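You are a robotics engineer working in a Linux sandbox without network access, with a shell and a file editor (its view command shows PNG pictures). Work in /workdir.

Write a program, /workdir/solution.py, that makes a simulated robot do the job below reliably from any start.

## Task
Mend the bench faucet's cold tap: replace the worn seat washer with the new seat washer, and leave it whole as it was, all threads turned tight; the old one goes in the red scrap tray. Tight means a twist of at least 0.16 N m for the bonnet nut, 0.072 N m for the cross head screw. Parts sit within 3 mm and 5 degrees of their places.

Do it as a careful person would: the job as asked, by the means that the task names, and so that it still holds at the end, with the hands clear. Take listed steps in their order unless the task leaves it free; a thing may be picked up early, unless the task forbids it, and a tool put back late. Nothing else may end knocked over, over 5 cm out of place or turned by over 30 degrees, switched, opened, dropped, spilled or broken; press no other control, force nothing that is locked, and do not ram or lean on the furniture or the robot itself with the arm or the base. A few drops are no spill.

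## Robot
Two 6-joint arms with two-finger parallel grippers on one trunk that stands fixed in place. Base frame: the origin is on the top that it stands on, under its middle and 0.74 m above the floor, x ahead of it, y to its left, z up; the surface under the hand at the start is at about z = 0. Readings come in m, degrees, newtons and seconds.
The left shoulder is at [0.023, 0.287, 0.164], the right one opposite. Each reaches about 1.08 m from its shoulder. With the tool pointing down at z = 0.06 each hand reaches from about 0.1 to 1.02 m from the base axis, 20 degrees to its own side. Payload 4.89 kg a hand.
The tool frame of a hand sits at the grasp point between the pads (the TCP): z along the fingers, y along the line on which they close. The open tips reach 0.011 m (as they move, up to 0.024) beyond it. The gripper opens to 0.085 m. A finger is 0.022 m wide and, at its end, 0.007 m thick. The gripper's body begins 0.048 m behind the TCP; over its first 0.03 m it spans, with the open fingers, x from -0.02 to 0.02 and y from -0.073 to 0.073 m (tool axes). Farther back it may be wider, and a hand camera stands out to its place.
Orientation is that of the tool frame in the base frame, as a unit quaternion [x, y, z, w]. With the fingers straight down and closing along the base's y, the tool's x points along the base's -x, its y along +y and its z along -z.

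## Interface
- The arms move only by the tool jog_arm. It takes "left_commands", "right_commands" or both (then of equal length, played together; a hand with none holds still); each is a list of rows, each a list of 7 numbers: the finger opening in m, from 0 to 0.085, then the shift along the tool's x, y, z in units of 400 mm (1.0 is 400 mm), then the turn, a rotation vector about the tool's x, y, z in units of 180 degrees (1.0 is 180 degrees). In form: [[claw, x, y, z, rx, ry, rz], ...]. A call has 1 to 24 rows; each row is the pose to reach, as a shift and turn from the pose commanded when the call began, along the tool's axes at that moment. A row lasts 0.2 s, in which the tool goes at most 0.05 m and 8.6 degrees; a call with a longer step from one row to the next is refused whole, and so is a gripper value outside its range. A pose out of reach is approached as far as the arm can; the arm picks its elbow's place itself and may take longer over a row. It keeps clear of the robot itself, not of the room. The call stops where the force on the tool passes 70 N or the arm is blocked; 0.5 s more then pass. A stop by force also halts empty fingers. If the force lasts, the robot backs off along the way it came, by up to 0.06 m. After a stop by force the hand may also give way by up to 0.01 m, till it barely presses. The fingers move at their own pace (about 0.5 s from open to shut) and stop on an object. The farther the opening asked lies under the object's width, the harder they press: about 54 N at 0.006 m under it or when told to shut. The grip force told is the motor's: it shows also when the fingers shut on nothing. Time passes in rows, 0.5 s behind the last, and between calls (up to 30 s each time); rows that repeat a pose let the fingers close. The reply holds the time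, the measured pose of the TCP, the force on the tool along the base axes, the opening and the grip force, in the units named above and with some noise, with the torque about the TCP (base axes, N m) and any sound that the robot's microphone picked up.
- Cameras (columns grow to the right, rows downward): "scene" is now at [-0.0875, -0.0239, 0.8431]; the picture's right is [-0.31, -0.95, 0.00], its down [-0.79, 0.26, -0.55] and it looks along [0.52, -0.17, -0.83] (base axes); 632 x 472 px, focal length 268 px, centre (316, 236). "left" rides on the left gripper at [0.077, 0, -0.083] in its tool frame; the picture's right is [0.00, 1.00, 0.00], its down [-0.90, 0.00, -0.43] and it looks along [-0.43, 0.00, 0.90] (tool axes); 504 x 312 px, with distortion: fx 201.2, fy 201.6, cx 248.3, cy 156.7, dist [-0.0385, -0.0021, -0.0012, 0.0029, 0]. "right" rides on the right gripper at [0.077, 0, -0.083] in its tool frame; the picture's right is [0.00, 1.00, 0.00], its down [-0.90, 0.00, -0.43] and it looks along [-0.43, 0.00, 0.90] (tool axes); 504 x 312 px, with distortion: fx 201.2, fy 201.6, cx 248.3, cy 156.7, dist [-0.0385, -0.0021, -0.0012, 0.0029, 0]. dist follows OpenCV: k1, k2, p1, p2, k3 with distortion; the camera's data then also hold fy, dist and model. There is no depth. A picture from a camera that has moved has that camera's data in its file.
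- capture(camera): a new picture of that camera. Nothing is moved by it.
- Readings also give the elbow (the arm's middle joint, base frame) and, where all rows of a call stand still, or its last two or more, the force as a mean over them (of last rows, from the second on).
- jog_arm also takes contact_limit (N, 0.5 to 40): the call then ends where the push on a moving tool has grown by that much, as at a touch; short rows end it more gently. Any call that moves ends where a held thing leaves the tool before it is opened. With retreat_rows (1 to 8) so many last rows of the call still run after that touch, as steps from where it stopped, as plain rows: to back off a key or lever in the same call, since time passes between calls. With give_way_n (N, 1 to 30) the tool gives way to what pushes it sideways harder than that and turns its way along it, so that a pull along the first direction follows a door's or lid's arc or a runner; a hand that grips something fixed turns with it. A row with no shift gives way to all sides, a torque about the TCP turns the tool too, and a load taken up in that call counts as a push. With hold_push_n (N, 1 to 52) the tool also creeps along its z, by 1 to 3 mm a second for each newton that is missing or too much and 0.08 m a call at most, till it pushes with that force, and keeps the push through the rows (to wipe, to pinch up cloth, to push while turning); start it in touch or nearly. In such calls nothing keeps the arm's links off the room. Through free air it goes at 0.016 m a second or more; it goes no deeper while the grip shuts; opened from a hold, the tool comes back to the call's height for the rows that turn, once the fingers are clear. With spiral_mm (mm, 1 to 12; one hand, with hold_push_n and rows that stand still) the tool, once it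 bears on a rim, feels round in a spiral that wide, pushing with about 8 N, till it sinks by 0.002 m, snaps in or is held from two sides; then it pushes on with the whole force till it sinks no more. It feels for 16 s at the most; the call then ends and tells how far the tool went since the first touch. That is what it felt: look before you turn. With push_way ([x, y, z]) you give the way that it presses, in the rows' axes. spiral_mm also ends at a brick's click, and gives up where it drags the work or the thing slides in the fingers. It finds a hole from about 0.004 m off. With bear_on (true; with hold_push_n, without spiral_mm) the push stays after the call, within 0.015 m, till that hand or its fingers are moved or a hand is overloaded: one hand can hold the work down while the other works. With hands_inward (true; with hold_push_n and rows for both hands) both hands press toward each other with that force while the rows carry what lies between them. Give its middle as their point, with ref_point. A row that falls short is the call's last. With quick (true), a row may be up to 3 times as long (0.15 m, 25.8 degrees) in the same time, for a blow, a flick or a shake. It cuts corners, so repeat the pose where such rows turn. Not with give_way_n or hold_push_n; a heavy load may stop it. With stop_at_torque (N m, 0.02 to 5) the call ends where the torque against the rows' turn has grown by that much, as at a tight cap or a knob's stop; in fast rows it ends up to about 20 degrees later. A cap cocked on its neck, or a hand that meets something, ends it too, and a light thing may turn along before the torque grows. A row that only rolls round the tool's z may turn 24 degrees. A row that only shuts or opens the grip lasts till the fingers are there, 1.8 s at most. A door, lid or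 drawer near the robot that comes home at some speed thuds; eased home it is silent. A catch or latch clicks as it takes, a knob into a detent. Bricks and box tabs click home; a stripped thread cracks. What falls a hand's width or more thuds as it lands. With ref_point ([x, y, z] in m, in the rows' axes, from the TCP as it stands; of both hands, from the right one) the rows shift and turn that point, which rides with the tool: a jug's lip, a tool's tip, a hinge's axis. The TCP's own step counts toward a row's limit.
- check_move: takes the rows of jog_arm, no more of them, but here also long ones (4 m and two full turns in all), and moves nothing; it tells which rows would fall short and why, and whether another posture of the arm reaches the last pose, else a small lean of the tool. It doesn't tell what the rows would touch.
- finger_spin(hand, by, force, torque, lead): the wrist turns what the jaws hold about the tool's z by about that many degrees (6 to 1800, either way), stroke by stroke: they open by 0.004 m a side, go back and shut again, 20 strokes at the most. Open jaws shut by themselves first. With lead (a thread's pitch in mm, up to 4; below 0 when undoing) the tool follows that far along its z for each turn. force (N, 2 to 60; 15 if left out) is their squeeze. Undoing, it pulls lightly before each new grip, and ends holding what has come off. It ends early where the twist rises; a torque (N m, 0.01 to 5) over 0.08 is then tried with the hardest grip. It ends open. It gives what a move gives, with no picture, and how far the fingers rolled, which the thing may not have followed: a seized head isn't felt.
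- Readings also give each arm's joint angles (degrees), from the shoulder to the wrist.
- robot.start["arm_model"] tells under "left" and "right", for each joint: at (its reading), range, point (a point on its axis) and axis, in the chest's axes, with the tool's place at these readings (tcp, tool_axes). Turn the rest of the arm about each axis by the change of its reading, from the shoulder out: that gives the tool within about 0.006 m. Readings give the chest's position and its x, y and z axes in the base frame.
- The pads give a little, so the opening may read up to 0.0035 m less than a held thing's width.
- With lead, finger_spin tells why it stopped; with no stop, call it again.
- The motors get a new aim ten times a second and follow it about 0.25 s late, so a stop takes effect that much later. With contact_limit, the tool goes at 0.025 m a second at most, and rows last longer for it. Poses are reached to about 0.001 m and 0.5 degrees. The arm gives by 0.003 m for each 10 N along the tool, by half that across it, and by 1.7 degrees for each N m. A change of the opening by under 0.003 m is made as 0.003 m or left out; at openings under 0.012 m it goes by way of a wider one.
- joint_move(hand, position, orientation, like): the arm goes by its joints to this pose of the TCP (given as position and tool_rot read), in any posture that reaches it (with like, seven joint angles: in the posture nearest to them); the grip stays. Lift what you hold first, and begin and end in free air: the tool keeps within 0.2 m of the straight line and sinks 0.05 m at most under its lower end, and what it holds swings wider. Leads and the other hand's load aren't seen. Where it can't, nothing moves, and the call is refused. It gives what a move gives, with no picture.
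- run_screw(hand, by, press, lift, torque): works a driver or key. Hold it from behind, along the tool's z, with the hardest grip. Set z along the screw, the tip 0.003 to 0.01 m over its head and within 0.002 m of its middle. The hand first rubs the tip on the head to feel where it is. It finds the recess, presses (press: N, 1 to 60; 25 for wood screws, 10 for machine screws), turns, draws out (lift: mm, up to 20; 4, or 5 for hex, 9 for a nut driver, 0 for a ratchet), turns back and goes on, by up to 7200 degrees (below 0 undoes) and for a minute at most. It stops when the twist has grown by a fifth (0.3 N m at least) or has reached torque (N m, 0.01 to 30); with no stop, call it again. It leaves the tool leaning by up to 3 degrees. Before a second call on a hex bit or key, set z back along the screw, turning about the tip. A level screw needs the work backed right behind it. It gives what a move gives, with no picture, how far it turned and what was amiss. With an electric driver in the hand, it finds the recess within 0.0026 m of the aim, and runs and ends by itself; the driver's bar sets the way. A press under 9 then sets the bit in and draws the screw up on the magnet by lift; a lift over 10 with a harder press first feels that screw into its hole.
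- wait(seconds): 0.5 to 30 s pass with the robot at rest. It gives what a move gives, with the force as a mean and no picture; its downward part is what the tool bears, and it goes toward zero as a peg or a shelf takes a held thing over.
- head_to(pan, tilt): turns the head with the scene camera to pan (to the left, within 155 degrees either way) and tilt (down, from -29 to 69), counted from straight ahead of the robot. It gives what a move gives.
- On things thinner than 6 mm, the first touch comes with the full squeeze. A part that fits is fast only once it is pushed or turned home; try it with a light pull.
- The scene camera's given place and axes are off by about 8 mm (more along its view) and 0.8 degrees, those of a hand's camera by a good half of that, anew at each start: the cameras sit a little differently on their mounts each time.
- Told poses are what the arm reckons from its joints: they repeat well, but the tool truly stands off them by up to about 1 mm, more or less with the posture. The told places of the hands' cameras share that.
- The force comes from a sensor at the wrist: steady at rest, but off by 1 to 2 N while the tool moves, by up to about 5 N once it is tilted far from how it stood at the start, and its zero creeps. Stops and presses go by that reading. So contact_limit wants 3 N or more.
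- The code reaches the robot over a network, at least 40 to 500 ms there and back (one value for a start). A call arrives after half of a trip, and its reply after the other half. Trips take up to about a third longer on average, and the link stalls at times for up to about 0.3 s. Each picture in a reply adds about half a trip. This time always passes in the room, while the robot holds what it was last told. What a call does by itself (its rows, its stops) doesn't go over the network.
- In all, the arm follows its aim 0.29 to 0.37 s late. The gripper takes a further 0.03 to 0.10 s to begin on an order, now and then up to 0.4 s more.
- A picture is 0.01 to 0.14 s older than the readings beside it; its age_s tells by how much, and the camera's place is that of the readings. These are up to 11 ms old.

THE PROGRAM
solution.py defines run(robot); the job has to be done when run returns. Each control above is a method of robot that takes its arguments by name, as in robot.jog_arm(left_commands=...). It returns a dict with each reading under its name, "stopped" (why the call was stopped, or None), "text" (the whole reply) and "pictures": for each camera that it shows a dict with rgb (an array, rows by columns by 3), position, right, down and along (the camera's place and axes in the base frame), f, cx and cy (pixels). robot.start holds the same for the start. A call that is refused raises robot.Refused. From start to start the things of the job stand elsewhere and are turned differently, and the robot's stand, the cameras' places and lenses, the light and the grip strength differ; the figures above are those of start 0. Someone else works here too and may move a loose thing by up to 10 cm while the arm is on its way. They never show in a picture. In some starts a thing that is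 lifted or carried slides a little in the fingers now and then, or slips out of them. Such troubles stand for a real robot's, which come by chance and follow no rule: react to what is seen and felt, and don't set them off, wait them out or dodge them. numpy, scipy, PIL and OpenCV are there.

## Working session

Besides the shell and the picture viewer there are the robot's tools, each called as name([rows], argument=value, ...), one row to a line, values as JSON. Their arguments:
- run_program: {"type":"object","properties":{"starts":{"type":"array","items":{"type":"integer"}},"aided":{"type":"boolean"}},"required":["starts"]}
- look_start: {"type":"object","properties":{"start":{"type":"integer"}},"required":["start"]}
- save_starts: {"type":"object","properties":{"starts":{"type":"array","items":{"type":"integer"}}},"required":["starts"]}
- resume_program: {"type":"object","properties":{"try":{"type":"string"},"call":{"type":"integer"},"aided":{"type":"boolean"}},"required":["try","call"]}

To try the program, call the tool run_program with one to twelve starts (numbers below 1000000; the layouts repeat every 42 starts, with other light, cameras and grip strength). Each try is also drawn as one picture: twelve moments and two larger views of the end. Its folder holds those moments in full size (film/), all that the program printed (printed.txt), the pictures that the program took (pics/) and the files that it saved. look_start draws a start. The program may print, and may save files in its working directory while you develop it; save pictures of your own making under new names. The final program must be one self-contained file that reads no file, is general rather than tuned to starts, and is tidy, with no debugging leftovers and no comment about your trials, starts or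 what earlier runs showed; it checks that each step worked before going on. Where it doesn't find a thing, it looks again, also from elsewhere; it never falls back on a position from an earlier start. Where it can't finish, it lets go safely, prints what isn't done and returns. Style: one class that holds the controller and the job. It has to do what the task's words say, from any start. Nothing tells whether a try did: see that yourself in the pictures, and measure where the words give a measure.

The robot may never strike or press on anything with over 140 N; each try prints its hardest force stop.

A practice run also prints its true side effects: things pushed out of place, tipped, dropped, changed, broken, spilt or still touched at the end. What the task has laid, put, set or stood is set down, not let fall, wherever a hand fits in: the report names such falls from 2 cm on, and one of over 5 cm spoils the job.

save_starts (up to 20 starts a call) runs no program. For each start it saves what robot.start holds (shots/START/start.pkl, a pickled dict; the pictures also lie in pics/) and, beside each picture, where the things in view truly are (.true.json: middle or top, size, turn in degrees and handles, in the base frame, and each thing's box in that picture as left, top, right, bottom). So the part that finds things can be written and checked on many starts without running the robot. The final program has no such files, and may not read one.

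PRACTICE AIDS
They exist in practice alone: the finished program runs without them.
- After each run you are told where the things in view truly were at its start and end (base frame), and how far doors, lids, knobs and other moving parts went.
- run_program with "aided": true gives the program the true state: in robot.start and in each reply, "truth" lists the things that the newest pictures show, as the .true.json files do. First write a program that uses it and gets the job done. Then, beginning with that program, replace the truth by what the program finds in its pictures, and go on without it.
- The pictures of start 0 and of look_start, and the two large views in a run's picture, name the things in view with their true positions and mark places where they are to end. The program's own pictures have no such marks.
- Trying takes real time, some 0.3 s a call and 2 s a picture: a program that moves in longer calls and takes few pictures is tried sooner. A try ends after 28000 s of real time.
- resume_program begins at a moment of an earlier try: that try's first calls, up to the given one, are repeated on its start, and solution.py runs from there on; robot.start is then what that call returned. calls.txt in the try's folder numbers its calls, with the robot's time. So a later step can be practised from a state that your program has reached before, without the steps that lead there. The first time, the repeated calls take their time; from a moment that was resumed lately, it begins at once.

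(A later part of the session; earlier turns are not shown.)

```bash
cd /workdir && wc -l core.py && sed -n 1,420p core.py
```

```text
1142 core.py
"""Replaces the seat washer of the bench faucet's cold tap.

A pose is (x, y, z, yaw, lean): the TCP in the base frame in metres, then the turn about the
vertical and the lean about the closing line in degrees. At yaw 0 and lean 0 the fingers point
down and close along y; a positive lean tips the hand so that its camera is on top.
"""
from collections import namedtuple

import cv2
import numpy as np
from scipy import ndimage
from scipy.optimize import least_squares
from scipy.spatial import cKDTree
from scipy.spatial.transform import Rotation

UP = np.array([0.0, 0.0, 1.0])
SIDE = {"left": 1, "right": -1}
OTHER = {"left": "right", "right": "left"}
OPEN = 0.085
FINGER_REACH = 0.0245
FINGER_HALF_WIDTH = 0.011
GIVE = 1 / 2700  # metres that the arm yields along the tool for each newton
WRIST_RANGE = 163
MARGIN = 0.025  # least distance of the arm from the room

# Balls (x, y, z, radius) that cover the wrist, the gripper's body and its camera, in tool axes.
HAND_BALLS = [(0, 0, z, 0.04) for z in (-0.262, -0.22, -0.18, -0.14, -0.1)] + [
    (0, 0.045, -0.065, 0.02), (0, -0.045, -0.065, 0.02), (0.077, 0, -0.09, 0.022)]
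LOOKOUT = {"left": (0.34, 0.25, 0.40, 0, 12), "right": (0.34, -0.25, 0.40, 0, 12)}
REST = {"left": (0.49, 0.287, 0.78, 0, -60), "right": (0.40, -0.72, 0.40, -45, 0)}

# width: across the grip; grip: opening asked to hold it; foot: height of its underside when fitted;
# hang: TCP over its underside.
Part = namedtuple("Part", "name width grip foot hang")
CAP = Part("blue cap", 0.022, 0.015, 0.137, 0.029)
HANDLE = Part("handle", 0.040, 0.0, 0.092, 0.039)
NUT = Part("bonnet nut", 0.028, 0.0, 0.086, 0.0325)
CARTRIDGE = Part("cartridge", 0.021, 0.0, 0.093, 0.0275)
WORN_WASHER = Part("worn washer", 0.014, 0.007, 0.090, 0.0278)
NEW_WASHER = Part("new washer", 0.014, 0.007, 0.090, 0.0278)
DRIVER = Part("screwdriver", 0.027, 0.0, 0.017, 0.107)

# Counted from a part's fitted height, clear: where it is free of the tap; slack: where it is surely in.
# sink: how far under its rim it is once in; shove: force to get it in, with the grip; push: force to get
# it home, with the fingertips; top: height that these meet, opened by spread.
Fit = namedtuple("Fit", "clear slack sink shove push top spread")
FITS = {
    NEW_WASHER: Fit(0.012, 0.0010, 0.0018, 14, 25, 0.1005, 0.0),
    CARTRIDGE: Fit(0.017, 0.0028, 0.0045, 0, 47, 0.1335, 0.0),
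    NUT: Fit(0.057, 0.0160, None, 0, 0, 0.1120, 0.018),
    HANDLE: Fit(0.051, 0.0120, None, 0, 20, 0.1395, 0.018),
    CAP: Fit(0.014, 0.0010, 0.0015, 25, 47, 0.1495, 0.0),
}

CAP_HEIGHT = 0.145
TAP_SPACING = 0.102
FAUCET_TOP = 0.155
BOARD_TOP = 0.009
STAND_TOP = 0.059
DRIVER_MIDDLE = 0.105
TRAY_SIZE = (0.10, 0.14)
TRAY_RIM = 0.022
HANDLE_TOP = 0.140
SCREW_TIGHT = 0.138  # height of the driver's tip in the tight screw
SCREW_TRAVEL = 0.005
SCREW_PITCH = 0.0008
SCREW_TWIST = 0.18
NUT_PITCH = 0.0015
NUT_TWIST = 0.38

Blob = namedtuple("Blob", "centre short long angle fill outline")


def unit(degrees):
    """Level unit vectors of these headings."""
    angle = np.radians(degrees)
    return np.stack([np.cos(angle), np.sin(angle), 0 * angle], -1)


def frame(pose):
    """Tool axes (as columns) of a pose or of an array of poses."""
    pose = np.asarray(pose, float)
    lean = np.radians(pose[..., 4:5])
    y = unit(pose[..., 3] + 90)
    z = -np.sin(lean) * unit(pose[..., 3]) - np.cos(lean) * UP
    return np.stack([np.cross(y, z), y, z], -1)


def pose_at(place, height, yaw, lean=0.0):
    return np.array([place[0], place[1], height, yaw, lean], float)


def shifted(pose, up=0.0, turn=0.0, back=0.0):
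    """The pose raised, turned about the vertical, or drawn back along the fingers."""
    return pose + [*(up * UP - back * frame(pose)[:, 2]), turn, 0]


def distance(a, b):
    """Level distance between places."""
    return np.linalg.norm(np.asarray(a)[..., :2] - np.asarray(b)[..., :2], axis=-1)


class FaucetMender:
    """Controller and job: one hand works at a time while the other rests out of its way."""

    def __init__(self, robot):
        self.robot = robot
        self.readings = robot.start
        chest = np.array(robot.start["chest position"])
        self.base = {h: chest + robot.start["arm_model"][h]["point"][0] for h in SIDE}
        self.hand = self.worker = "left"
        self.gap = {hand: OPEN for hand in SIDE}
        self.pose = self.aim = self.held = None
        self.tint, self.camera_error = {}, {}
        self.tap = self.tap_yaw = self.tray = self.washer = self.driver = self.driver_yaw = None
        self.wall = self.free = self.room = None
        self.axis_touches = []
        self.parked, self.fitted_yaw = {}, {}
        self.tip = np.array([0.0, 0.0, DRIVER.hang])
        self.todo = [
            ("survey the bench", "survey", ()),
            ("lay the new washer ready", "lay_washer_ready", ()),
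            ("find the cold tap's axis", "find_axis", ()),
            ("take off the cap", "take_off", (CAP,)),
            ("undo the screw and take off the handle", "take_off_handle", ()),
            ("take off the bonnet nut", "take_off_nut", ()),
            ("pull the cartridge", "take_off", (CARTRIDGE,)),
            ("put the worn washer in the scrap tray", "scrap_worn_washer", ()),
            ("fit the new washer", "refit", (NEW_WASHER,)),
            ("fit the cartridge", "refit", (CARTRIDGE,)),
            ("fit and tighten the bonnet nut", "refit_nut", ()),
            ("fit the handle", "refit", (HANDLE,)),
            ("tighten the screw", "tighten_screw", ()),
            ("fit the cap", "refit", (CAP,)),
            ("clear the hand", "clear_hand", ()),
        ]

    # ------------------------------------------------------------------ moving

    def reading(self, name, hand=None):
        return np.array(self.readings[f"{hand or self.hand}_{name}"], float)

    def height(self):
        return self.reading("position")[2]

    def measured_axes(self, hand=None):
        return Rotation.from_quat(self.reading("tool_rot", hand)).as_matrix()

    def measured_pose(self, hand=None):
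        """The pose as read, its yaw counted on in the way that the wrist is wound."""
        hand = hand or self.hand
        axes, joints = self.measured_axes(hand), self.reading("joint angles", hand)
        yaw = np.degrees(np.arctan2(-axes[0, 1], axes[1, 1]))
        wound = SIDE[hand] * (joints[-1] - joints[0])
        lean = np.degrees(np.arctan2(-axes[:, 2] @ unit(yaw), -axes[2, 2]))
        return np.array([*self.reading("position", hand), wound + (yaw - wound + 180) % 360 - 180, lean])

    def resync(self, share=1.0):
        """Draws the reckoned command toward the measured pose; right while nothing presses on the tool."""
        pose, axes = self.measured_pose(), self.measured_axes()
        if share < 1:
            pose = self.pose + share * (pose - self.pose)
            turn = Rotation.from_matrix(self.aim[1].T @ axes).as_rotvec()
            axes = self.aim[1] @ Rotation.from_rotvec(share * turn).as_matrix()
        self.pose, self.aim = pose, (pose[:3], axes)

    def control(self, hand):
        self.hand = hand
        self.resync()

    def rows_to(self, poses):
        place, axes = self.aim
        shifts = (poses[:, :3] - place) @ axes / 0.4
        turns = Rotation.from_matrix(axes.T @ frame(poses)).as_rotvec() / np.pi
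        return np.column_stack([np.full(len(poses), self.gap[self.hand]), shifts, turns])

    def jog(self, rows, **options):
        """Plays rows on the working hand. False if one of the stops asked for ended them."""
        commands = {self.hand + "_commands": np.asarray(rows, float).tolist()}
        self.readings = self.robot.jog_arm(**commands, **options)
        stop = self.readings["stopped"]
        short = "out of reach" in self.readings["text"]
        if stop or short:
            self.resync()
        if self.held and not self.grips(self.held):
            part, self.held = self.held, None
            raise RuntimeError(f"the {part.name} has left the fingers")
        if stop and not {"contact_limit", "stop_at_torque"} & set(options):
            raise RuntimeError(f"the {self.hand} arm was stopped: {stop}")
        if short and not stop:
            raise RuntimeError(f"the {self.hand} arm fell short of its aim")
        return not stop

    def follow(self, target, step=0.04, **options):
        """Goes straight from the commanded pose to the target. False if a touch ended it."""
        change = target - self.pose
        count = int(max(np.linalg.norm(change[:3]) / step, np.hypot(*change[3:]) / 8)) + 1
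        path = self.pose + change * np.r_[np.arange(1, count + 1) / count, 1][:, None]
        for poses in np.array_split(path, (len(path) + 20) // 21):
            if not self.jog(self.rows_to(poses), **options):
                return False
            self.pose, self.aim = poses[-1], (poses[-1, :3], frame(poses[-1]))
        return True

    def move(self, target, step=0.04):
        """A straight move that ends in free air."""
        self.follow(target, step)
        self.resync(0.3)

    def settle(self, target):
        """Moves in free air until the measured place is the target."""
        for _ in range(4):
            self.move(target)
            if np.linalg.norm(self.reading("position") - target[:3]) < 0.0007:
                break

    def feel(self, target, force=4):
        """Goes slowly toward the target until something is touched. True if it got there."""
        return self.follow(target, step=0.004, contact_limit=force)

    def roll(self, turn, up=0.0, pivot=(0, 0, 0), **options):
        """Turns the upright hand about the vertical through a pivot (tool axes). False if a stop ended it."""
        pivot = np.array([pivot[0], pivot[1], 0.0])
        count = int(abs(turn) / np.clip(0.06 / (np.linalg.norm(pivot) + 1e-6), 8, 23)) + 1
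        if pivot.any():
            options["ref_point"] = pivot.tolist()
        for steps in np.array_split(np.ones(count), (count + 21) // 22):
            share = np.cumsum(np.r_[steps, 0, 0]) / count
            rows = np.zeros((len(share), 7))
            rows[:, 0], rows[:, 3], rows[:, 6] = self.gap[self.hand], -up / 0.4 * share, -turn / 180 * share
            if not self.jog(rows, **options):
                return False
            place, axes = self.aim
            turned = axes @ Rotation.from_euler("z", -turn * share[-1], degrees=True).as_matrix()
            self.aim = (place + (axes - turned) @ pivot - up * share[-1] * axes[:, 2], turned)
            self.pose = np.array([*self.aim[0], self.pose[3] + turn * share[-1], self.pose[4]])
        return True

    def rise(self, up, step=0.015):
        self.move(shifted(self.pose, up=up), step)

    def bear(self, force):
        """Presses down with about this force on what the tool stands on; a negative force pulls."""
        self.follow(np.r_[self.pose[:2], self.height() - force * GIVE, self.pose[3:]], step=0.003)

    def relax(self):
        """Takes all strain off a hand that holds something fixed."""
        self.follow(self.measured_pose() * [1, 1, 1, 1, 0], step=0.003)

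    def touch_down(self, pose, above, below=0.005):
        """Comes down on something from above the pose. Gives how far over the pose it touched."""
        self.settle(shifted(pose, up=above))
        self.feel(shifted(pose, up=-below))
        return self.height() - pose[2]

    def turn_to(self, yaw):
        if abs(yaw - self.pose[3]) > 1:
            self.roll(yaw - self.pose[3])

    def set_fingers(self, gap):
        self.gap[self.hand] = gap
        self.jog([[gap, 0, 0, 0, 0, 0, 0]] * 4)

    def grips(self, part):
        gap = self.reading("finger_gap")
        return part.width - 0.006 < gap < part.width + 0.006 and gap > part.grip + 0.0012

    def open_for(self, part):
        self.held = None
        self.set_fingers(part.width + 0.015)

    def close_on(self, part):
        self.set_fingers(part.grip)
        self.held = part if self.grips(part) else None
        return self.held is not None

    # ---------------------------------------------------------------- planning

    def heading(self, hand, wrist):
        """Direction of the arm's upright plane for this place of the wrist."""
        out = np.asarray(wrist)[..., :2] - self.base[hand][:2]
        aside = np.arcsin(np.minimum(1, 0.1333 / np.linalg.norm(out, axis=-1)))
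        return np.degrees(np.arctan2(out[..., 1], out[..., 0]) + SIDE[hand] * aside)

    def yaws_at(self, place, yaw, period, near=None):
        """The yaws like this one that the wrist allows at a place, those nearest to near first."""
        middle = self.heading(self.hand, place)
        yaws = middle - WRIST_RANGE + (yaw - middle + WRIST_RANGE) % period + np.arange(0, 360, period)
        yaws = yaws[yaws <= middle + WRIST_RANGE]
        return sorted(yaws, key=lambda y: abs(y - (middle if near is None else near)))

    def arm_balls(self, hand, poses):
        """Centres and radii of balls that cover the arm, and how far it is from its own limits."""
        base, axes = self.base[hand], frame(poses)
        wrist = poses[:, :3] - 0.242 * axes[..., 2]
        heading = self.heading(hand, wrist)
        ahead, inward = unit(heading), unit(heading - 90 * SIDE[hand])
        link = np.cross(axes[..., 2], unit(heading + 90))
        link /= np.linalg.norm(link, axis=1, keepdims=True)
        forearm_end = wrist - 0.0997 * link - 0.1333 * inward
        out, rise = np.sum((forearm_end - base) * ahead, 1), forearm_end[:, 2] - base[2]
        span = np.hypot(out, rise)
        slope = np.arctan2(rise, out) + np.arccos(np.clip((span ** 2 + 0.0268) / (0.85 * span), -1, 1))
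        elbow = base + 0.425 * (np.cos(slope)[:, None] * ahead + np.sin(slope)[:, None] * UP)
        upper = [(base + (elbow - base) * k + 0.15 * inward, 0.06) for k in np.linspace(0, 1, 7)]
        lower = [(elbow + k * inward, 0.055) for k in (0.027, 0.087)]
        lower += [(elbow + (forearm_end - elbow) * k, 0.042) for k in np.linspace(0.15, 1, 6)]
        lower += [(forearm_end + k * inward, 0.04) for k in (-0.013, 0.06, 0.13)]
        tool = [(poses[:, :3] + axes @ ball[:3], ball[3]) for ball in HAND_BALLS]
        centres = np.stack([ball[0] for ball in upper + lower + tool], 1)
        radii = np.array([ball[1] for ball in upper + lower + tool])
        few, last = len(upper), len(tool)
        apart = np.linalg.norm(centres[:, :few, None] - centres[:, None, -last:], axis=-1)
        limits = [(apart - radii[:few, None] - radii[-last:]).min((1, 2)) - 0.028,
                  (distance(centres[:, -last:], base) - radii[-last:]).min(1) - 0.085,
                  0.815 - span, span - 0.12, distance(wrist, base) - 0.135,
                  (WRIST_RANGE + 1 - abs(poses[:, 3] - heading)) * 0.05]
        return centres, radii, np.min(limits, 0)

    def clearance(self, hand, poses):
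        """How far the arm stays from the room, the other arm and its own limits in each pose."""
        centres, radii, own = self.arm_balls(hand, np.atleast_2d(poses))
        idle, idle_radii, _ = self.arm_balls(OTHER[hand], np.array([REST[OTHER[hand]]], float))
        gaps = [self.room.query(centres, distance_upper_bound=0.2)[0], centres[..., 2],
                self.wall - centres[..., 1], distance(centres, (0, 0)) - 0.06,
                (np.linalg.norm(centres[:, :, None] - idle[0], axis=-1) - idle_radii).min(-1)]
        return np.minimum(own, (np.min(gaps, 0) - radii).min(1))

    def route(self, hand, start, goal):
        """Corners of an up, across and down route, and its clearance."""
        level = FAUCET_TOP + 0.03 + (self.held.hang if self.held else FINGER_REACH)
        above = [shifted(pose, up=max(0, level - pose[2])) for pose in (start, goal)]
        detours = [[]] + [[pose_at(LOOKOUT[hand][:2] + np.array(shift), level + 0.02, (start[3] + goal[3]) / 2)]
                          for shift in ((0.02, 0), (0.02, -0.2 * SIDE[hand]))]
        routes = []
        for detour in detours:
            corners = [start, above[0], *detour, above[1], goal]
            poses = np.concatenate([np.linspace(a, b, 9)[1:] for a, b in zip(corners, corners[1:])])
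            routes.append((self.clearance(hand, poses).min(), corners[1:]))
            if routes[-1][0] > MARGIN:
                break
        return max(routes, key=lambda route: route[0])

    def travel(self, goal):
        """Goes to a pose in free air over the top of everything on the bench."""
        if distance(goal, self.pose) > 0.015 or abs(goal[4] - self.pose[4]) > 2:
            clearance, corners = self.route(self.hand, self.pose, goal)
            if clearance < 0.008:
                raise RuntimeError(f"the {self.hand} arm has no clear way")
            for corner in corners[:-1]:
                if np.abs(corner - self.pose).max() > 0.002 and np.abs(corner - goal).max() > 0:
                    self.move(corner)
        elif abs(goal[4]) < 1:
            self.turn_to(goal[3])
        self.move(goal)

    def use(self, hand):
        """Makes this the working hand, after putting the other to rest."""
        if hand != self.hand:
            self.travel(np.array(LOOKOUT[self.hand], float))
            self.move(np.array(REST[self.hand], float))
            self.control(hand)
            self.move(np.array(LOOKOUT[hand], float))
        if hand not in self.camera_error:
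            self.calibrate_camera()

    def roomy(self, place):
        """Whether the worker can stand upright over this place on the bench at any yaw."""
        middle = self.heading(self.worker, place)
        poses = [pose_at(place, z, middle + turn) for z in (0.022, 0.12, 0.22) for turn in range(-150, 151, 50)]
        return self.clearance(self.worker, poses).min() > MARGIN

    def free_spots(self):
        """Empty places on the mat where the worker has room, those nearest to the tap first."""
        taken = [pose for pose in self.parked.values()] + [self.washer.centre] * (self.washer is not None)
        for spot in self.free[np.argsort(distance(self.free, self.tap))]:
            if all(distance(spot, place) > 0.07 for place in taken) and self.roomy(spot):
                yield spot

    # ------------------------------------------------------------------ seeing

    def snap(self):
        """A picture from the working hand, with colour layers that are zero on the bench's mat."""
        picture = dict(self.robot.capture(camera=self.hand)["pictures"][self.hand])
        logs = np.log(cv2.GaussianBlur(picture["rgb"].astype(np.float32), (0, 0), 0.7) + 4)
        layers = np.dstack([logs[..., 0] - logs[..., 1], logs[..., 2] - logs[..., 1], logs.mean(2)])
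        if self.hand not in self.tint:
            bench = layers[:len(layers) * 3 // 5].reshape(-1, 3)
            greenest = np.median(bench[bench[:, 0] < np.percentile(bench[:, 0], 40)], 0)
            self.tint[self.hand] = np.median(bench[abs(bench - greenest)[:, :2].max(1) < 0.1], 0)
        picture["layers"] = layers - self.tint[self.hand]
        picture["error"] = self.camera_error.get(self.hand, np.zeros(6))
        return picture

    @staticmethod
    def camera(picture):
        """Place and axes (as rows) of a picture's camera, corrected for how it sits on its mount."""
        axes = np.array([picture["right"], picture["down"], picture["along"]])
        error = picture["error"]
        return picture["position"] + error[:3] @ axes, Rotation.from_rotvec(error[3:]).as_matrix() @ axes

    def project(self, picture, places):
        """Pixels (column, row) of places in the base frame."""
        eye, axes = self.camera(picture)
        seen = (places - eye) @ axes.T
        x, y = np.moveaxis(seen[..., :2] / np.maximum(seen[..., 2:], 1e-3), -1, 0)
        k1, k2, p1, p2, k3 = picture["dist"]
        r2 = np.minimum(x * x + y * y, 3)
        scale = 1 + r2 * (k1 + r2 * (k2 + r2 * k3))
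        return np.stack([picture["cx"] + picture["f"] * (x * scale + 2 * p1 * x * y + p2 * (r2 + 2 * x * x)),
                         picture["cy"] + picture["fy"] * (y * scale + p1 * (r2 + 2 * y * y) + 2 * p2 * x * y)], -1)

    def plan_view(self, picture, centre, height, half, cell):
        """The picture redrawn from above on a level plane: the cells' places and masks by colour."""
        xs, ys = (c + np.arange(-h, h, cell) for c, h in zip(centre, np.broadcast_to(half, 2)))
        places = np.stack(np.broadcast_arrays(xs[:, None], ys, height), -1)
        pixels = self.project(picture, places).astype(np.float32)
        layers = cv2.remap(picture["layers"], pixels, None, cv2.INTER_LINEAR, borderValue=(np.nan,) * 3)
        red, blue, light = np.moveaxis(layers, -1, 0)
        return {"places": places, "cell": cell, "light": np.nan_to_num(light, nan=-3.0), "brown": red - blue,
```

```bash
cd /workdir && sed -n 420,800p core.py
```

```text
        return {"places": places, "cell": cell, "light": np.nan_to_num(light, nan=-3.0), "brown": red - blue,
                "mat": (abs(red) < 0.12) & (abs(blue) < 0.14) & (light > -0.9),
                "wood": (red - blue > 0.3) & (abs(red - 0.42) < 0.28) & (abs(blue + 0.37) < 0.33) & (light > -0.75),
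                "blue": blue - red > 0.5,
                "red": (red > 0.65) & (blue > -0.3),
                "yellow": (blue < -0.75) & (red < 0.7)}

    @staticmethod
    def blobs(view, mask, least):
        """The mask's patches that are at least so wide, measured in metres."""
        found, cell, corner = [], view["cell"], view["places"][0, 0]
        for contour in cv2.findContours(mask.astype(np.uint8), cv2.RETR_EXTERNAL, cv2.CHAIN_APPROX_SIMPLE)[0]:
            outline = np.ascontiguousarray(contour[:, :, ::-1])
            _, (first, second), angle = cv2.minAreaRect(outline)
            if min(first, second) * cell >= least:
                moments = cv2.moments(cv2.convexHull(outline))
                centre = corner + np.array([moments["m10"], moments["m01"], 0]) * cell / moments["m00"]
                found.append(Blob(centre, (min(first, second) + 1) * cell, (max(first, second) + 1) * cell,
                                  angle + 90 * (second > first), cv2.contourArea(outline) / (first * second), contour))
        return found

    def cap_blobs(self, view, colour):
        return [blob for blob in self.blobs(view, view[colour], 0.016)
                if blob.short < 0.029 and blob.long < 0.04 and blob.fill > 0.6]

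    def find_caps(self, picture):
        """The blue and the red cap, known by their size and their distance from each other."""
        view = self.plan_view(picture, (0.33, 0), CAP_HEIGHT, (0.25, 0.55), 0.001)
        pairs = [(blue.centre, red.centre) for blue in self.cap_blobs(view, "blue")
                 for red in self.cap_blobs(view, "red") if abs(distance(blue.centre, red.centre) - TAP_SPACING) < 0.01]
        return min(pairs, key=lambda pair: abs(distance(*pair) - TAP_SPACING), default=None)

    def find_driver(self, picture, near=(0.33, 0), half=(0.3, 0.75), cell=0.0015):
        """Middle of the driver's yellow handle."""
        view = self.plan_view(picture, near, DRIVER_MIDDLE, half, cell)
        blobs = [blob for blob in self.blobs(view, view["yellow"], 0.009) if blob.short < 0.045 and blob.long < 0.13]
        return max(blobs, key=lambda blob: blob.short * blob.long).centre if blobs else None

    def find_tray(self, picture):
        view = self.plan_view(picture, (0.33, 0), TRAY_RIM, (0.33, 0.8), 0.002)
        misfit = lambda blob: max(abs(blob.short - TRAY_SIZE[0]), abs(blob.long - TRAY_SIZE[1]))
        return min((blob for blob in self.blobs(view, view["red"], 0.07) if misfit(blob) < 0.025 and blob.fill > 0.85),
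                   key=misfit, default=None)

    def dark_spots(self, view, size):
        """Lone dark patches about so wide on the mat or on wood, darkest first, each with how brown it is."""
        cells = size / view["cell"]
        smooth = ndimage.gaussian_filter(view["light"], cells / 5.6)
        ring = np.round(1.1 * cells * unit(np.arange(0, 360, 22.5))[:, :2]).astype(int)
        around = lambda layer: np.array([np.roll(layer, shift, (0, 1)) for shift in ring])
        contrast = around(smooth).min(0) - smooth
        peaks = (contrast > 0.3) & (contrast == ndimage.maximum_filter(contrast, int(1.5 * cells)))
        peaks &= around(view["wood"] | view["mat"]).mean(0) > 0.7
        for peak in sorted(map(tuple, np.argwhere(peaks)), key=lambda peak: -contrast[peak]):
            dark = view["light"] < smooth[peak] + 0.6 * contrast[peak]
            dark &= distance(view["places"], view["places"][peak]) < 1.1 * size
            for blob in self.blobs(view, dark, 0.5 * size):
                if blob.long < 1.55 * size:
                    yield blob, np.median(view["brown"][dark])

    def find_washer(self, picture, near=(0.3, 0), half=(0.3, 0.8), cell=0.001, bias=0.0):
        """The black washer: its middle, and as outline the points of the board that stand beside it.

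        At the board's edge a positive bias favours its lying on the board, a negative one on the mat.
        """
        view = self.plan_view(picture, near, 0.01, half, cell)
        eye = self.camera(picture)[0]
        patches = ndimage.label(ndimage.binary_opening(view["wood"], iterations=round(0.003 / cell)))[0]
        for blob, brown in self.dark_spots(view, NEW_WASHER.width):
            heights = np.r_[0.006, 0.006 + BOARD_TOP, np.arange(0.05, 0.15, 0.01)]
            low, high, *sight = eye + (blob.centre - eye) * (heights[:, None] - eye[2]) / (0.01 - eye[2])
            others = [(place, 0.03) for place in self.parked.values()] + [(self.driver, 0.04), ((0, 0), 0.08)]
            others += [(place, 0.1) for place in self.base.values()]
            if (blob.short < 0.0105 or brown > 0.8 or self.room.query(sight)[0].min() < 0.02
                    or any(distance(low, place) < radius for place, radius in others)):
                continue
            near = (patches > 0) & (distance(view["places"], low) < 0.045)
            board = view["places"][near]
            if len(board) > 20:
                nearest = patches[near] == patches[near][np.argmin(distance(board, low))]
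                hull = cv2.convexHull(board[nearest, :2].astype(np.float32))
                inside = sum(cv2.pointPolygonTest(hull, tuple(place[:2]), True) for place in (low, high))
                if inside + 0.007 + bias > 0:
                    return blob._replace(centre=high, outline=board[:0])
            return blob._replace(centre=low, outline=board[::max(1, len(board) // 1500)] - low)
        return None

    def find_stand_hole(self, near):
        view = self.plan_view(self.snap(), near, STAND_TOP, 0.03, 0.0003)
        holes = [blob.centre for blob, _ in self.dark_spots(view, 0.007)]
        return min(holes, key=lambda hole: distance(hole, near), default=None)

    def search(self, find, what):
        """Looks from one lookout after another until find sees the thing."""
        for shift in ((0, 0), (-0.04, -0.2), (0.06, -0.05), (0.02, -0.4), (-0.06, 0)):
            lookout = np.array(LOOKOUT[self.hand], float) + [shift[0], shift[1] * SIDE[self.hand], 0, 0, 0]
            if self.room is None:
                self.move(lookout)
            elif self.route(self.hand, self.measured_pose(), lookout)[0] > MARGIN:
                self.travel(lookout)
            found = find(self.snap())
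            if found is not None:
                return found
        raise RuntimeError(f"the {what} is not to be seen")

    def calibrate_camera(self):
        """Sights the two caps from all round to learn how the camera sits, and where the taps are."""
        self.open_wide()
        caps = {"blue": self.tap, "red": self.tap - TAP_SPACING * unit(self.tap_yaw)}
        yaws = sorted(self.yaws_at(self.tap, self.tap_yaw, 90))
        sightings = []
        for height, yaw in [(0.32, yaws[2]), (0.32, yaws[0])] + [(0.23, yaw) for yaw in yaws]:
            self.travel(pose_at(self.tap, height, yaw))
            picture = self.snap()
            for index, (colour, place) in enumerate(caps.items()):
                view = self.plan_view(picture, place, CAP_HEIGHT, 0.035, 0.0004)
                for blob in self.cap_blobs(view, colour)[:1]:
                    sightings.append((picture, index, self.project(picture, blob.centre)))
        seen = np.bincount([index for _, index, _ in sightings], minlength=2)
        if seen.max() < 4:
            raise RuntimeError("the caps are not where they were seen")

        def misfit(guess):
            places = np.column_stack([guess[6:].reshape(2, 2), [CAP_HEIGHT] * 2])
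            errors = [self.project({**picture, "error": guess[:6]}, places[index]) - pixel
                      for picture, index, pixel in sightings]
            return np.r_[np.ravel(errors) / 0.6, guess[:3] / 0.004, guess[3:6] / 0.007]

        guess = np.r_[np.zeros(6), caps["blue"][:2], caps["red"][:2]]
        fit = least_squares(misfit, guess, x_scale=0.003, loss="soft_l1").x
        self.camera_error[self.hand] = fit[:6]
        if seen.min() >= 2:
            self.note_taps(fit[6:8], fit[8:10])

    def note_taps(self, cold, hot):
        self.tap = np.array([cold[0], cold[1], 0])
        self.tap_yaw = np.degrees(np.arctan2(cold[1] - hot[1], cold[0] - hot[0]))

    def map_room(self, pictures):
        """Finds the side wall and the free mat, and stacks points where things stand."""
        cell = 0.01
        views = [self.plan_view(picture, (0.42, 0.05), 0.0, (0.35, 0.9), cell / 2) for picture in pictures]
        mat = ndimage.binary_opening(np.any([view["mat"] for view in views], 0), iterations=2)[::2, ::2]
        wood = ndimage.binary_opening(np.any([view["wood"] for view in views], 0), iterations=2)[::2, ::2]
        places = views[0]["places"][::2, ::2]
        self.wall = places[0, mat.sum(0) >= 5, 1].max() + cell
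        self.free = places[ndimage.distance_transform_edt(np.pad(mat, 1))[1:-1, 1:-1] * cell > 0.035]
        patches = ndimage.label(wood)[0]
        board = np.isin(patches, patches[wood & (distance(places, self.driver) < 0.06)])
        low = mat | ndimage.binary_fill_holes(board) | (places[..., 0] < 0.16)
        heights = np.minimum(0.27, 2.5 * cell * (ndimage.distance_transform_edt(~low) - 1))
        along, across = ((places - self.tap) @ unit(self.tap_yaw + turn) for turn in (0, 90))
        heights[(abs(along + 0.05) < 0.17) & (abs(across) < 0.1) | (distance(places, self.tray.centre) < 0.1)] = 0.02
        heights[(abs(along + 0.05) < 0.125) & (abs(across) < 0.055)] = 0.06
        spout = [(-0.05 - 0.1 * k, -0.115 * k) for k in np.linspace(0, 1, 9)]
        for a, b in [(0, 0), (-TAP_SPACING, 0)] + spout:
            heights[np.hypot(along - a, across - b) < 0.018] = FAUCET_TOP
        heights[distance(places, self.driver) < 0.018] = FAUCET_TOP
        tops = (places + heights[..., None] * UP).reshape(-1, 3)
        points = (tops - np.arange(0, 0.27, 0.02)[:, None, None] * UP).reshape(-1, 3)
        self.room = cKDTree(points[points[:, 2] > 0.012])

    # ------------------------------------------------------------ handling parts

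    def open_wide(self):
        self.gap[self.hand] = OPEN

    def over_tap(self, part, yaw, up=0.0):
        return pose_at(self.tap, part.foot + part.hang + up, yaw)

    def hover_over_tap(self, yaw):
        self.travel(pose_at(self.tap, FAUCET_TOP + 0.03 + (self.held.hang if self.held else FINGER_REACH), yaw))

    def note_axis(self):
        """Shut on something fixed, the hand is drawn onto the tap's axis along the closing line."""
        self.axis_touches = self.axis_touches[-5:] + [(self.measured_axes()[:2, 1], self.reading("position")[:2])]
        lines = np.array([line for line, _ in self.axis_touches] + list(0.3 * np.eye(2)))
        offsets = [line @ (place - self.tap[:2]) for line, place in self.axis_touches] + [0, 0]
        self.tap = self.tap + [*np.linalg.lstsq(lines, np.array(offsets), rcond=None)[0], 0]

    def grip_at_tap(self, part, yaw):
        self.hover_over_tap(yaw)
        self.open_for(part)
        self.settle(pose_at(self.tap, FAUCET_TOP + 0.003 + FINGER_REACH, yaw))
        if not self.feel(self.over_tap(part, yaw), force=6):
            raise RuntimeError(f"the fingers are in the way of the {part.name}")
        self.settle(self.over_tap(part, yaw))
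        if not self.close_on(part):
            raise RuntimeError(f"the {part.name} is not on the tap")

    def pull_free(self, force):
        """Draws the held part up off the tap, with no more than this force. False if it stays."""
        start = self.height()
        self.follow(np.r_[self.pose[:2], start + force * GIVE, self.pose[3:]], step=0.001)
        if self.height() < start + 0.6 * force * GIVE or self.reading("force")[2] < -0.6 * force:
            self.relax()
            return False
        return self.feel(np.r_[self.pose[:2], FAUCET_TOP + self.held.hang, self.pose[3:]], 12)

    def set_down(self, pose):
        """Lowers the held part until the bench takes it, and lets go."""
        part = self.held
        self.travel(shifted(pose, up=0.025))
        if self.feel(shifted(pose, up=-0.006)):
            raise RuntimeError(f"the {part.name} met nothing to stand on")
        pose = self.measured_pose()
        self.open_for(part)
        self.move(shifted(pose, up=0.05), step=0.015)
        return pose

    def park(self):
        """Stands the held part on a free spot of the mat."""
        part = self.held
        spot = next(self.free_spots(), None)
        if spot is None:
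            raise RuntimeError(f"there is no room for the {part.name}")
        self.fitted_yaw[part] = self.pose[3]
        yaw = self.yaws_at(spot, self.pose[3], 15, near=self.pose[3])[0]
        place = self.set_down(pose_at(spot, part.hang, yaw))
        self.parked[part] = pose_at(place, part.hang, yaw)

    def pick_up(self, part):
        """Takes a parked part in the way that it was held before."""
        if part is NEW_WASHER:
            self.take_washer()
            self.washer = None
            return
        pose = self.parked.pop(part)
        self.open_for(part)
        self.travel(shifted(pose, up=0.05))
        self.settle(shifted(pose, up=0.05))
        if not self.feel(pose, force=5):
            raise RuntimeError(f"the {part.name} is not where it was put")
        self.settle(pose)
        if not self.close_on(part):
            raise RuntimeError(f"the {part.name} is not where it was put")

    def lower_onto_tap(self, part, yaw):
        """Lowers the held part, feeling round the axis for the way in.

        A part that stops too high may only have slid in the fingers; setting it on its rim tells which it is.
        """
        fit, seat = FITS[part], self.over_tap(part, yaw)
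        self.hover_over_tap(yaw)
        rings = [radius * unit(yaw + turn) for radius in (0.001, 0.002) for turn in np.arange(0, 360, 0.06 / radius)]
        slack = fit.slack
        for trial, shift in enumerate([np.zeros(3)] * 2 + rings):
            if trial % 6 == 1 and fit.sink:
                slack = self.touch_down(seat + [*(0.005 * unit(yaw + 90)), 0, 0], fit.clear) - fit.sink
                self.move(shifted(self.pose, up=0.006))
            self.touch_down(seat + [*shift, 0, 0], fit.clear)
            if fit.shove:
                self.bear(fit.shove)
                self.bear(2)
            if self.height() - seat[2] < slack:
                return
            self.move(shifted(self.pose, up=0.006))
        raise RuntimeError(f"the {part.name} doesn't go into its place")

    def press_home(self, part):
        """Lets go and presses on the part's top with the fingertips. True if it is down as far as it belongs."""
        fit = FITS[part]
        top = pose_at(self.tap, fit.top + FINGER_REACH, self.pose[3])
        self.open_for(part)
        self.move(shifted(top, up=0.014), step=0.015)
        self.set_fingers(fit.spread)
        standing = self.touch_down(top, 0.014)
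        if fit.push and standing < 0.006:
            self.follow(shifted(self.pose, up=-fit.push * GIVE - max(0, standing)), step=0.002)
            self.bear(3)
            standing = self.height() - top[2]
        self.rise(0.012)
        print("   standing", part.name, round(standing * 1000, 1))
        return abs(standing) < 0.0016

    # -------------------------------------------------------------- the washer

    @staticmethod
    def washer_grips(washer):
        """Poses whose fingertips hold the washer, and their costs: leaning or nearing the board is dear."""
        floor, yaws = washer.centre[2] - 0.006, np.arange(-240.0, 241, 10)
        ahead, across = washer.outline @ unit(yaws).T, abs(washer.outline @ unit(yaws + 90).T)
        poses, costs = [], []
        for lean in (0, 15, -15, 25, -25, 35, 45, 55):
            sine, cosine = np.sin(np.radians(lean)), np.cos(np.radians(lean))
            axes = frame([(0, 0, 0, yaw, lean) for yaw in yaws])
            for aside in (0, 0.004, -0.004, 0.007, -0.007):
                pad = aside - np.sign(lean) * min(FINGER_HALF_WIDTH, 0.005 + 0.00012 * abs(lean))
                if abs(pad) > FINGER_HALF_WIDTH:
                    continue
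                height = floor + 0.0015 + FINGER_HALF_WIDTH * abs(sine) + pad * sine
                places = np.r_[washer.centre[:2], height] - axes @ [pad, 0, FINGER_REACH]
                beside = abs(ahead - pad * cosine) - FINGER_HALF_WIDTH * cosine - 0.008 * abs(sine)
                spare = np.maximum(beside, across - 0.023).min(0, initial=0.006)
                poses.append(np.column_stack([places, yaws, np.full(len(yaws), lean)]))
                costs.append(1.5 * (lean != 0) + abs(lean) / 25 + 100 * abs(aside) - 250 * spare + 5 * (spare < 0.0015))
        return np.concatenate(poses), np.concatenate(costs)

    def plan_washer_grip(self):
        """The hand and the pose that take the washer best."""
        poses, costs = self.washer_grips(self.washer)
        now, choices = self.measured_pose(), []
        for hand in SIDE:
            clearance = np.min([self.clearance(hand, poses + [0, 0, up, 0, 0]) for up in (0, 0.08, 0.18)], 0)
            cost = costs + 2 * (hand != self.worker) + 2 * (hand != self.hand) - 30 * np.minimum(clearance, 0.06)
            cost += abs(poses[:, 3:] - now[3:]).sum(1) / 300 + 0.5 * (abs(poses[:, 3:] - now[3:]).max(1) > 3)
            choices += [(cost[k], hand, poses[k]) for k in np.flatnonzero(clearance > MARGIN)]
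        if not choices:
            raise RuntimeError("no hand can reach the new washer")
        return min(choices, key=lambda choice: choice[0])[1:]

    def grip_washer(self):
        """Shuts a hand on the washer, wherever and however it lies."""
        biases = [0.0, 0.008, -0.008, 0.0]
        for _ in range(12):
            hand, pose = self.plan_washer_grip()
            self.use(hand)
            self.open_wide()
            self.travel(shifted(pose, back=0.06))
            seen = self.find_washer(self.snap(), self.washer.centre, 0.13, 0.0005, biases[0])
            self.washer = seen or self.search(self.find_washer, "new washer")
            hand, better = self.plan_washer_grip()
            if not seen or hand != self.hand or distance(better, pose) > 0.012 or any(better[3:] != pose[3:]):
                continue
            self.open_for(NEW_WASHER)
            self.settle(shifted(better, up=0.025))
            self.feel(better)
            if self.height() < better[2] + 0.003 and self.close_on(NEW_WASHER):
                return
            biases.append(biases.pop(0))
            self.open_for(NEW_WASHER)
            self.rise(0.03)
        raise RuntimeError("the new washer can't be gripped")

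    def shift_washer(self, lean):
        """Carries the held washer to a free spot and sets it down at this lean of the hand."""
        held = self.measured_pose()
        offset = (self.washer.centre - held[:3]) @ frame(held)
        self.move(shifted(held, up=0.03), step=0.01)
        self.washer = self.washer._replace(centre=np.zeros(3))
        for spot in self.free_spots():
            for yaw in self.yaws_at(spot, held[3], 30, near=held[3]):
                pose = np.r_[spot + 0.007 * UP - frame((0, 0, 0, yaw, lean)) @ offset, yaw, lean]
                if self.route(self.hand, self.pose, pose)[0] > MARGIN:
                    self.set_down(pose)
                    self.washer = self.washer._replace(centre=spot + 0.006 * UP, outline=np.zeros((0, 3)))
                    return
        raise RuntimeError("there is no room for the new washer")

    def take_washer(self):
        """Ends with the worker holding the washer upright and centred between its fingertips."""
        for _ in range(6):
            self.grip_washer()
            pose = self.measured_pose()
            if (self.hand != self.worker or abs(pose[4]) > 2 or len(self.washer.outline)
                    or not self.roomy(self.washer.centre)):
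                self.shift_washer(pose[4])
                continue
            yaws = self.yaws_at(pose, pose[3] + 90, 180, near=pose[3])[:1] + [pose[3]]
            gaps = []
            for yaw in yaws:
                self.open_for(NEW_WASHER)
                self.turn_to(yaw)
                self.settle(pose_at(pose, self.washer.centre[2] - 0.006 + NEW_WASHER.hang, yaw))
                self.close_on(NEW_WASHER)
                gaps.append(self.reading("finger_gap"))
            if self.held and abs(gaps[0] - gaps[1]) < 0.001:
                return
            if self.held:
                self.upend_washer(pose_at(pose, pose[2], yaws[int(np.argmax(gaps))]))
        raise RuntimeError("the new washer can't be stood upright")

    def upend_washer(self, pose):
        """Takes the lying washer by its round sides and tips it onto its face."""
        self.open_for(NEW_WASHER)
        self.turn_to(pose[3])
        self.settle(pose + [*(0.006 * frame(pose)[:, 0]), 0, 0])
        if self.close_on(NEW_WASHER):
            self.washer = self.washer._replace(centre=np.r_[pose[:2], self.washer.centre[2]])
            self.shift_washer(62)
```

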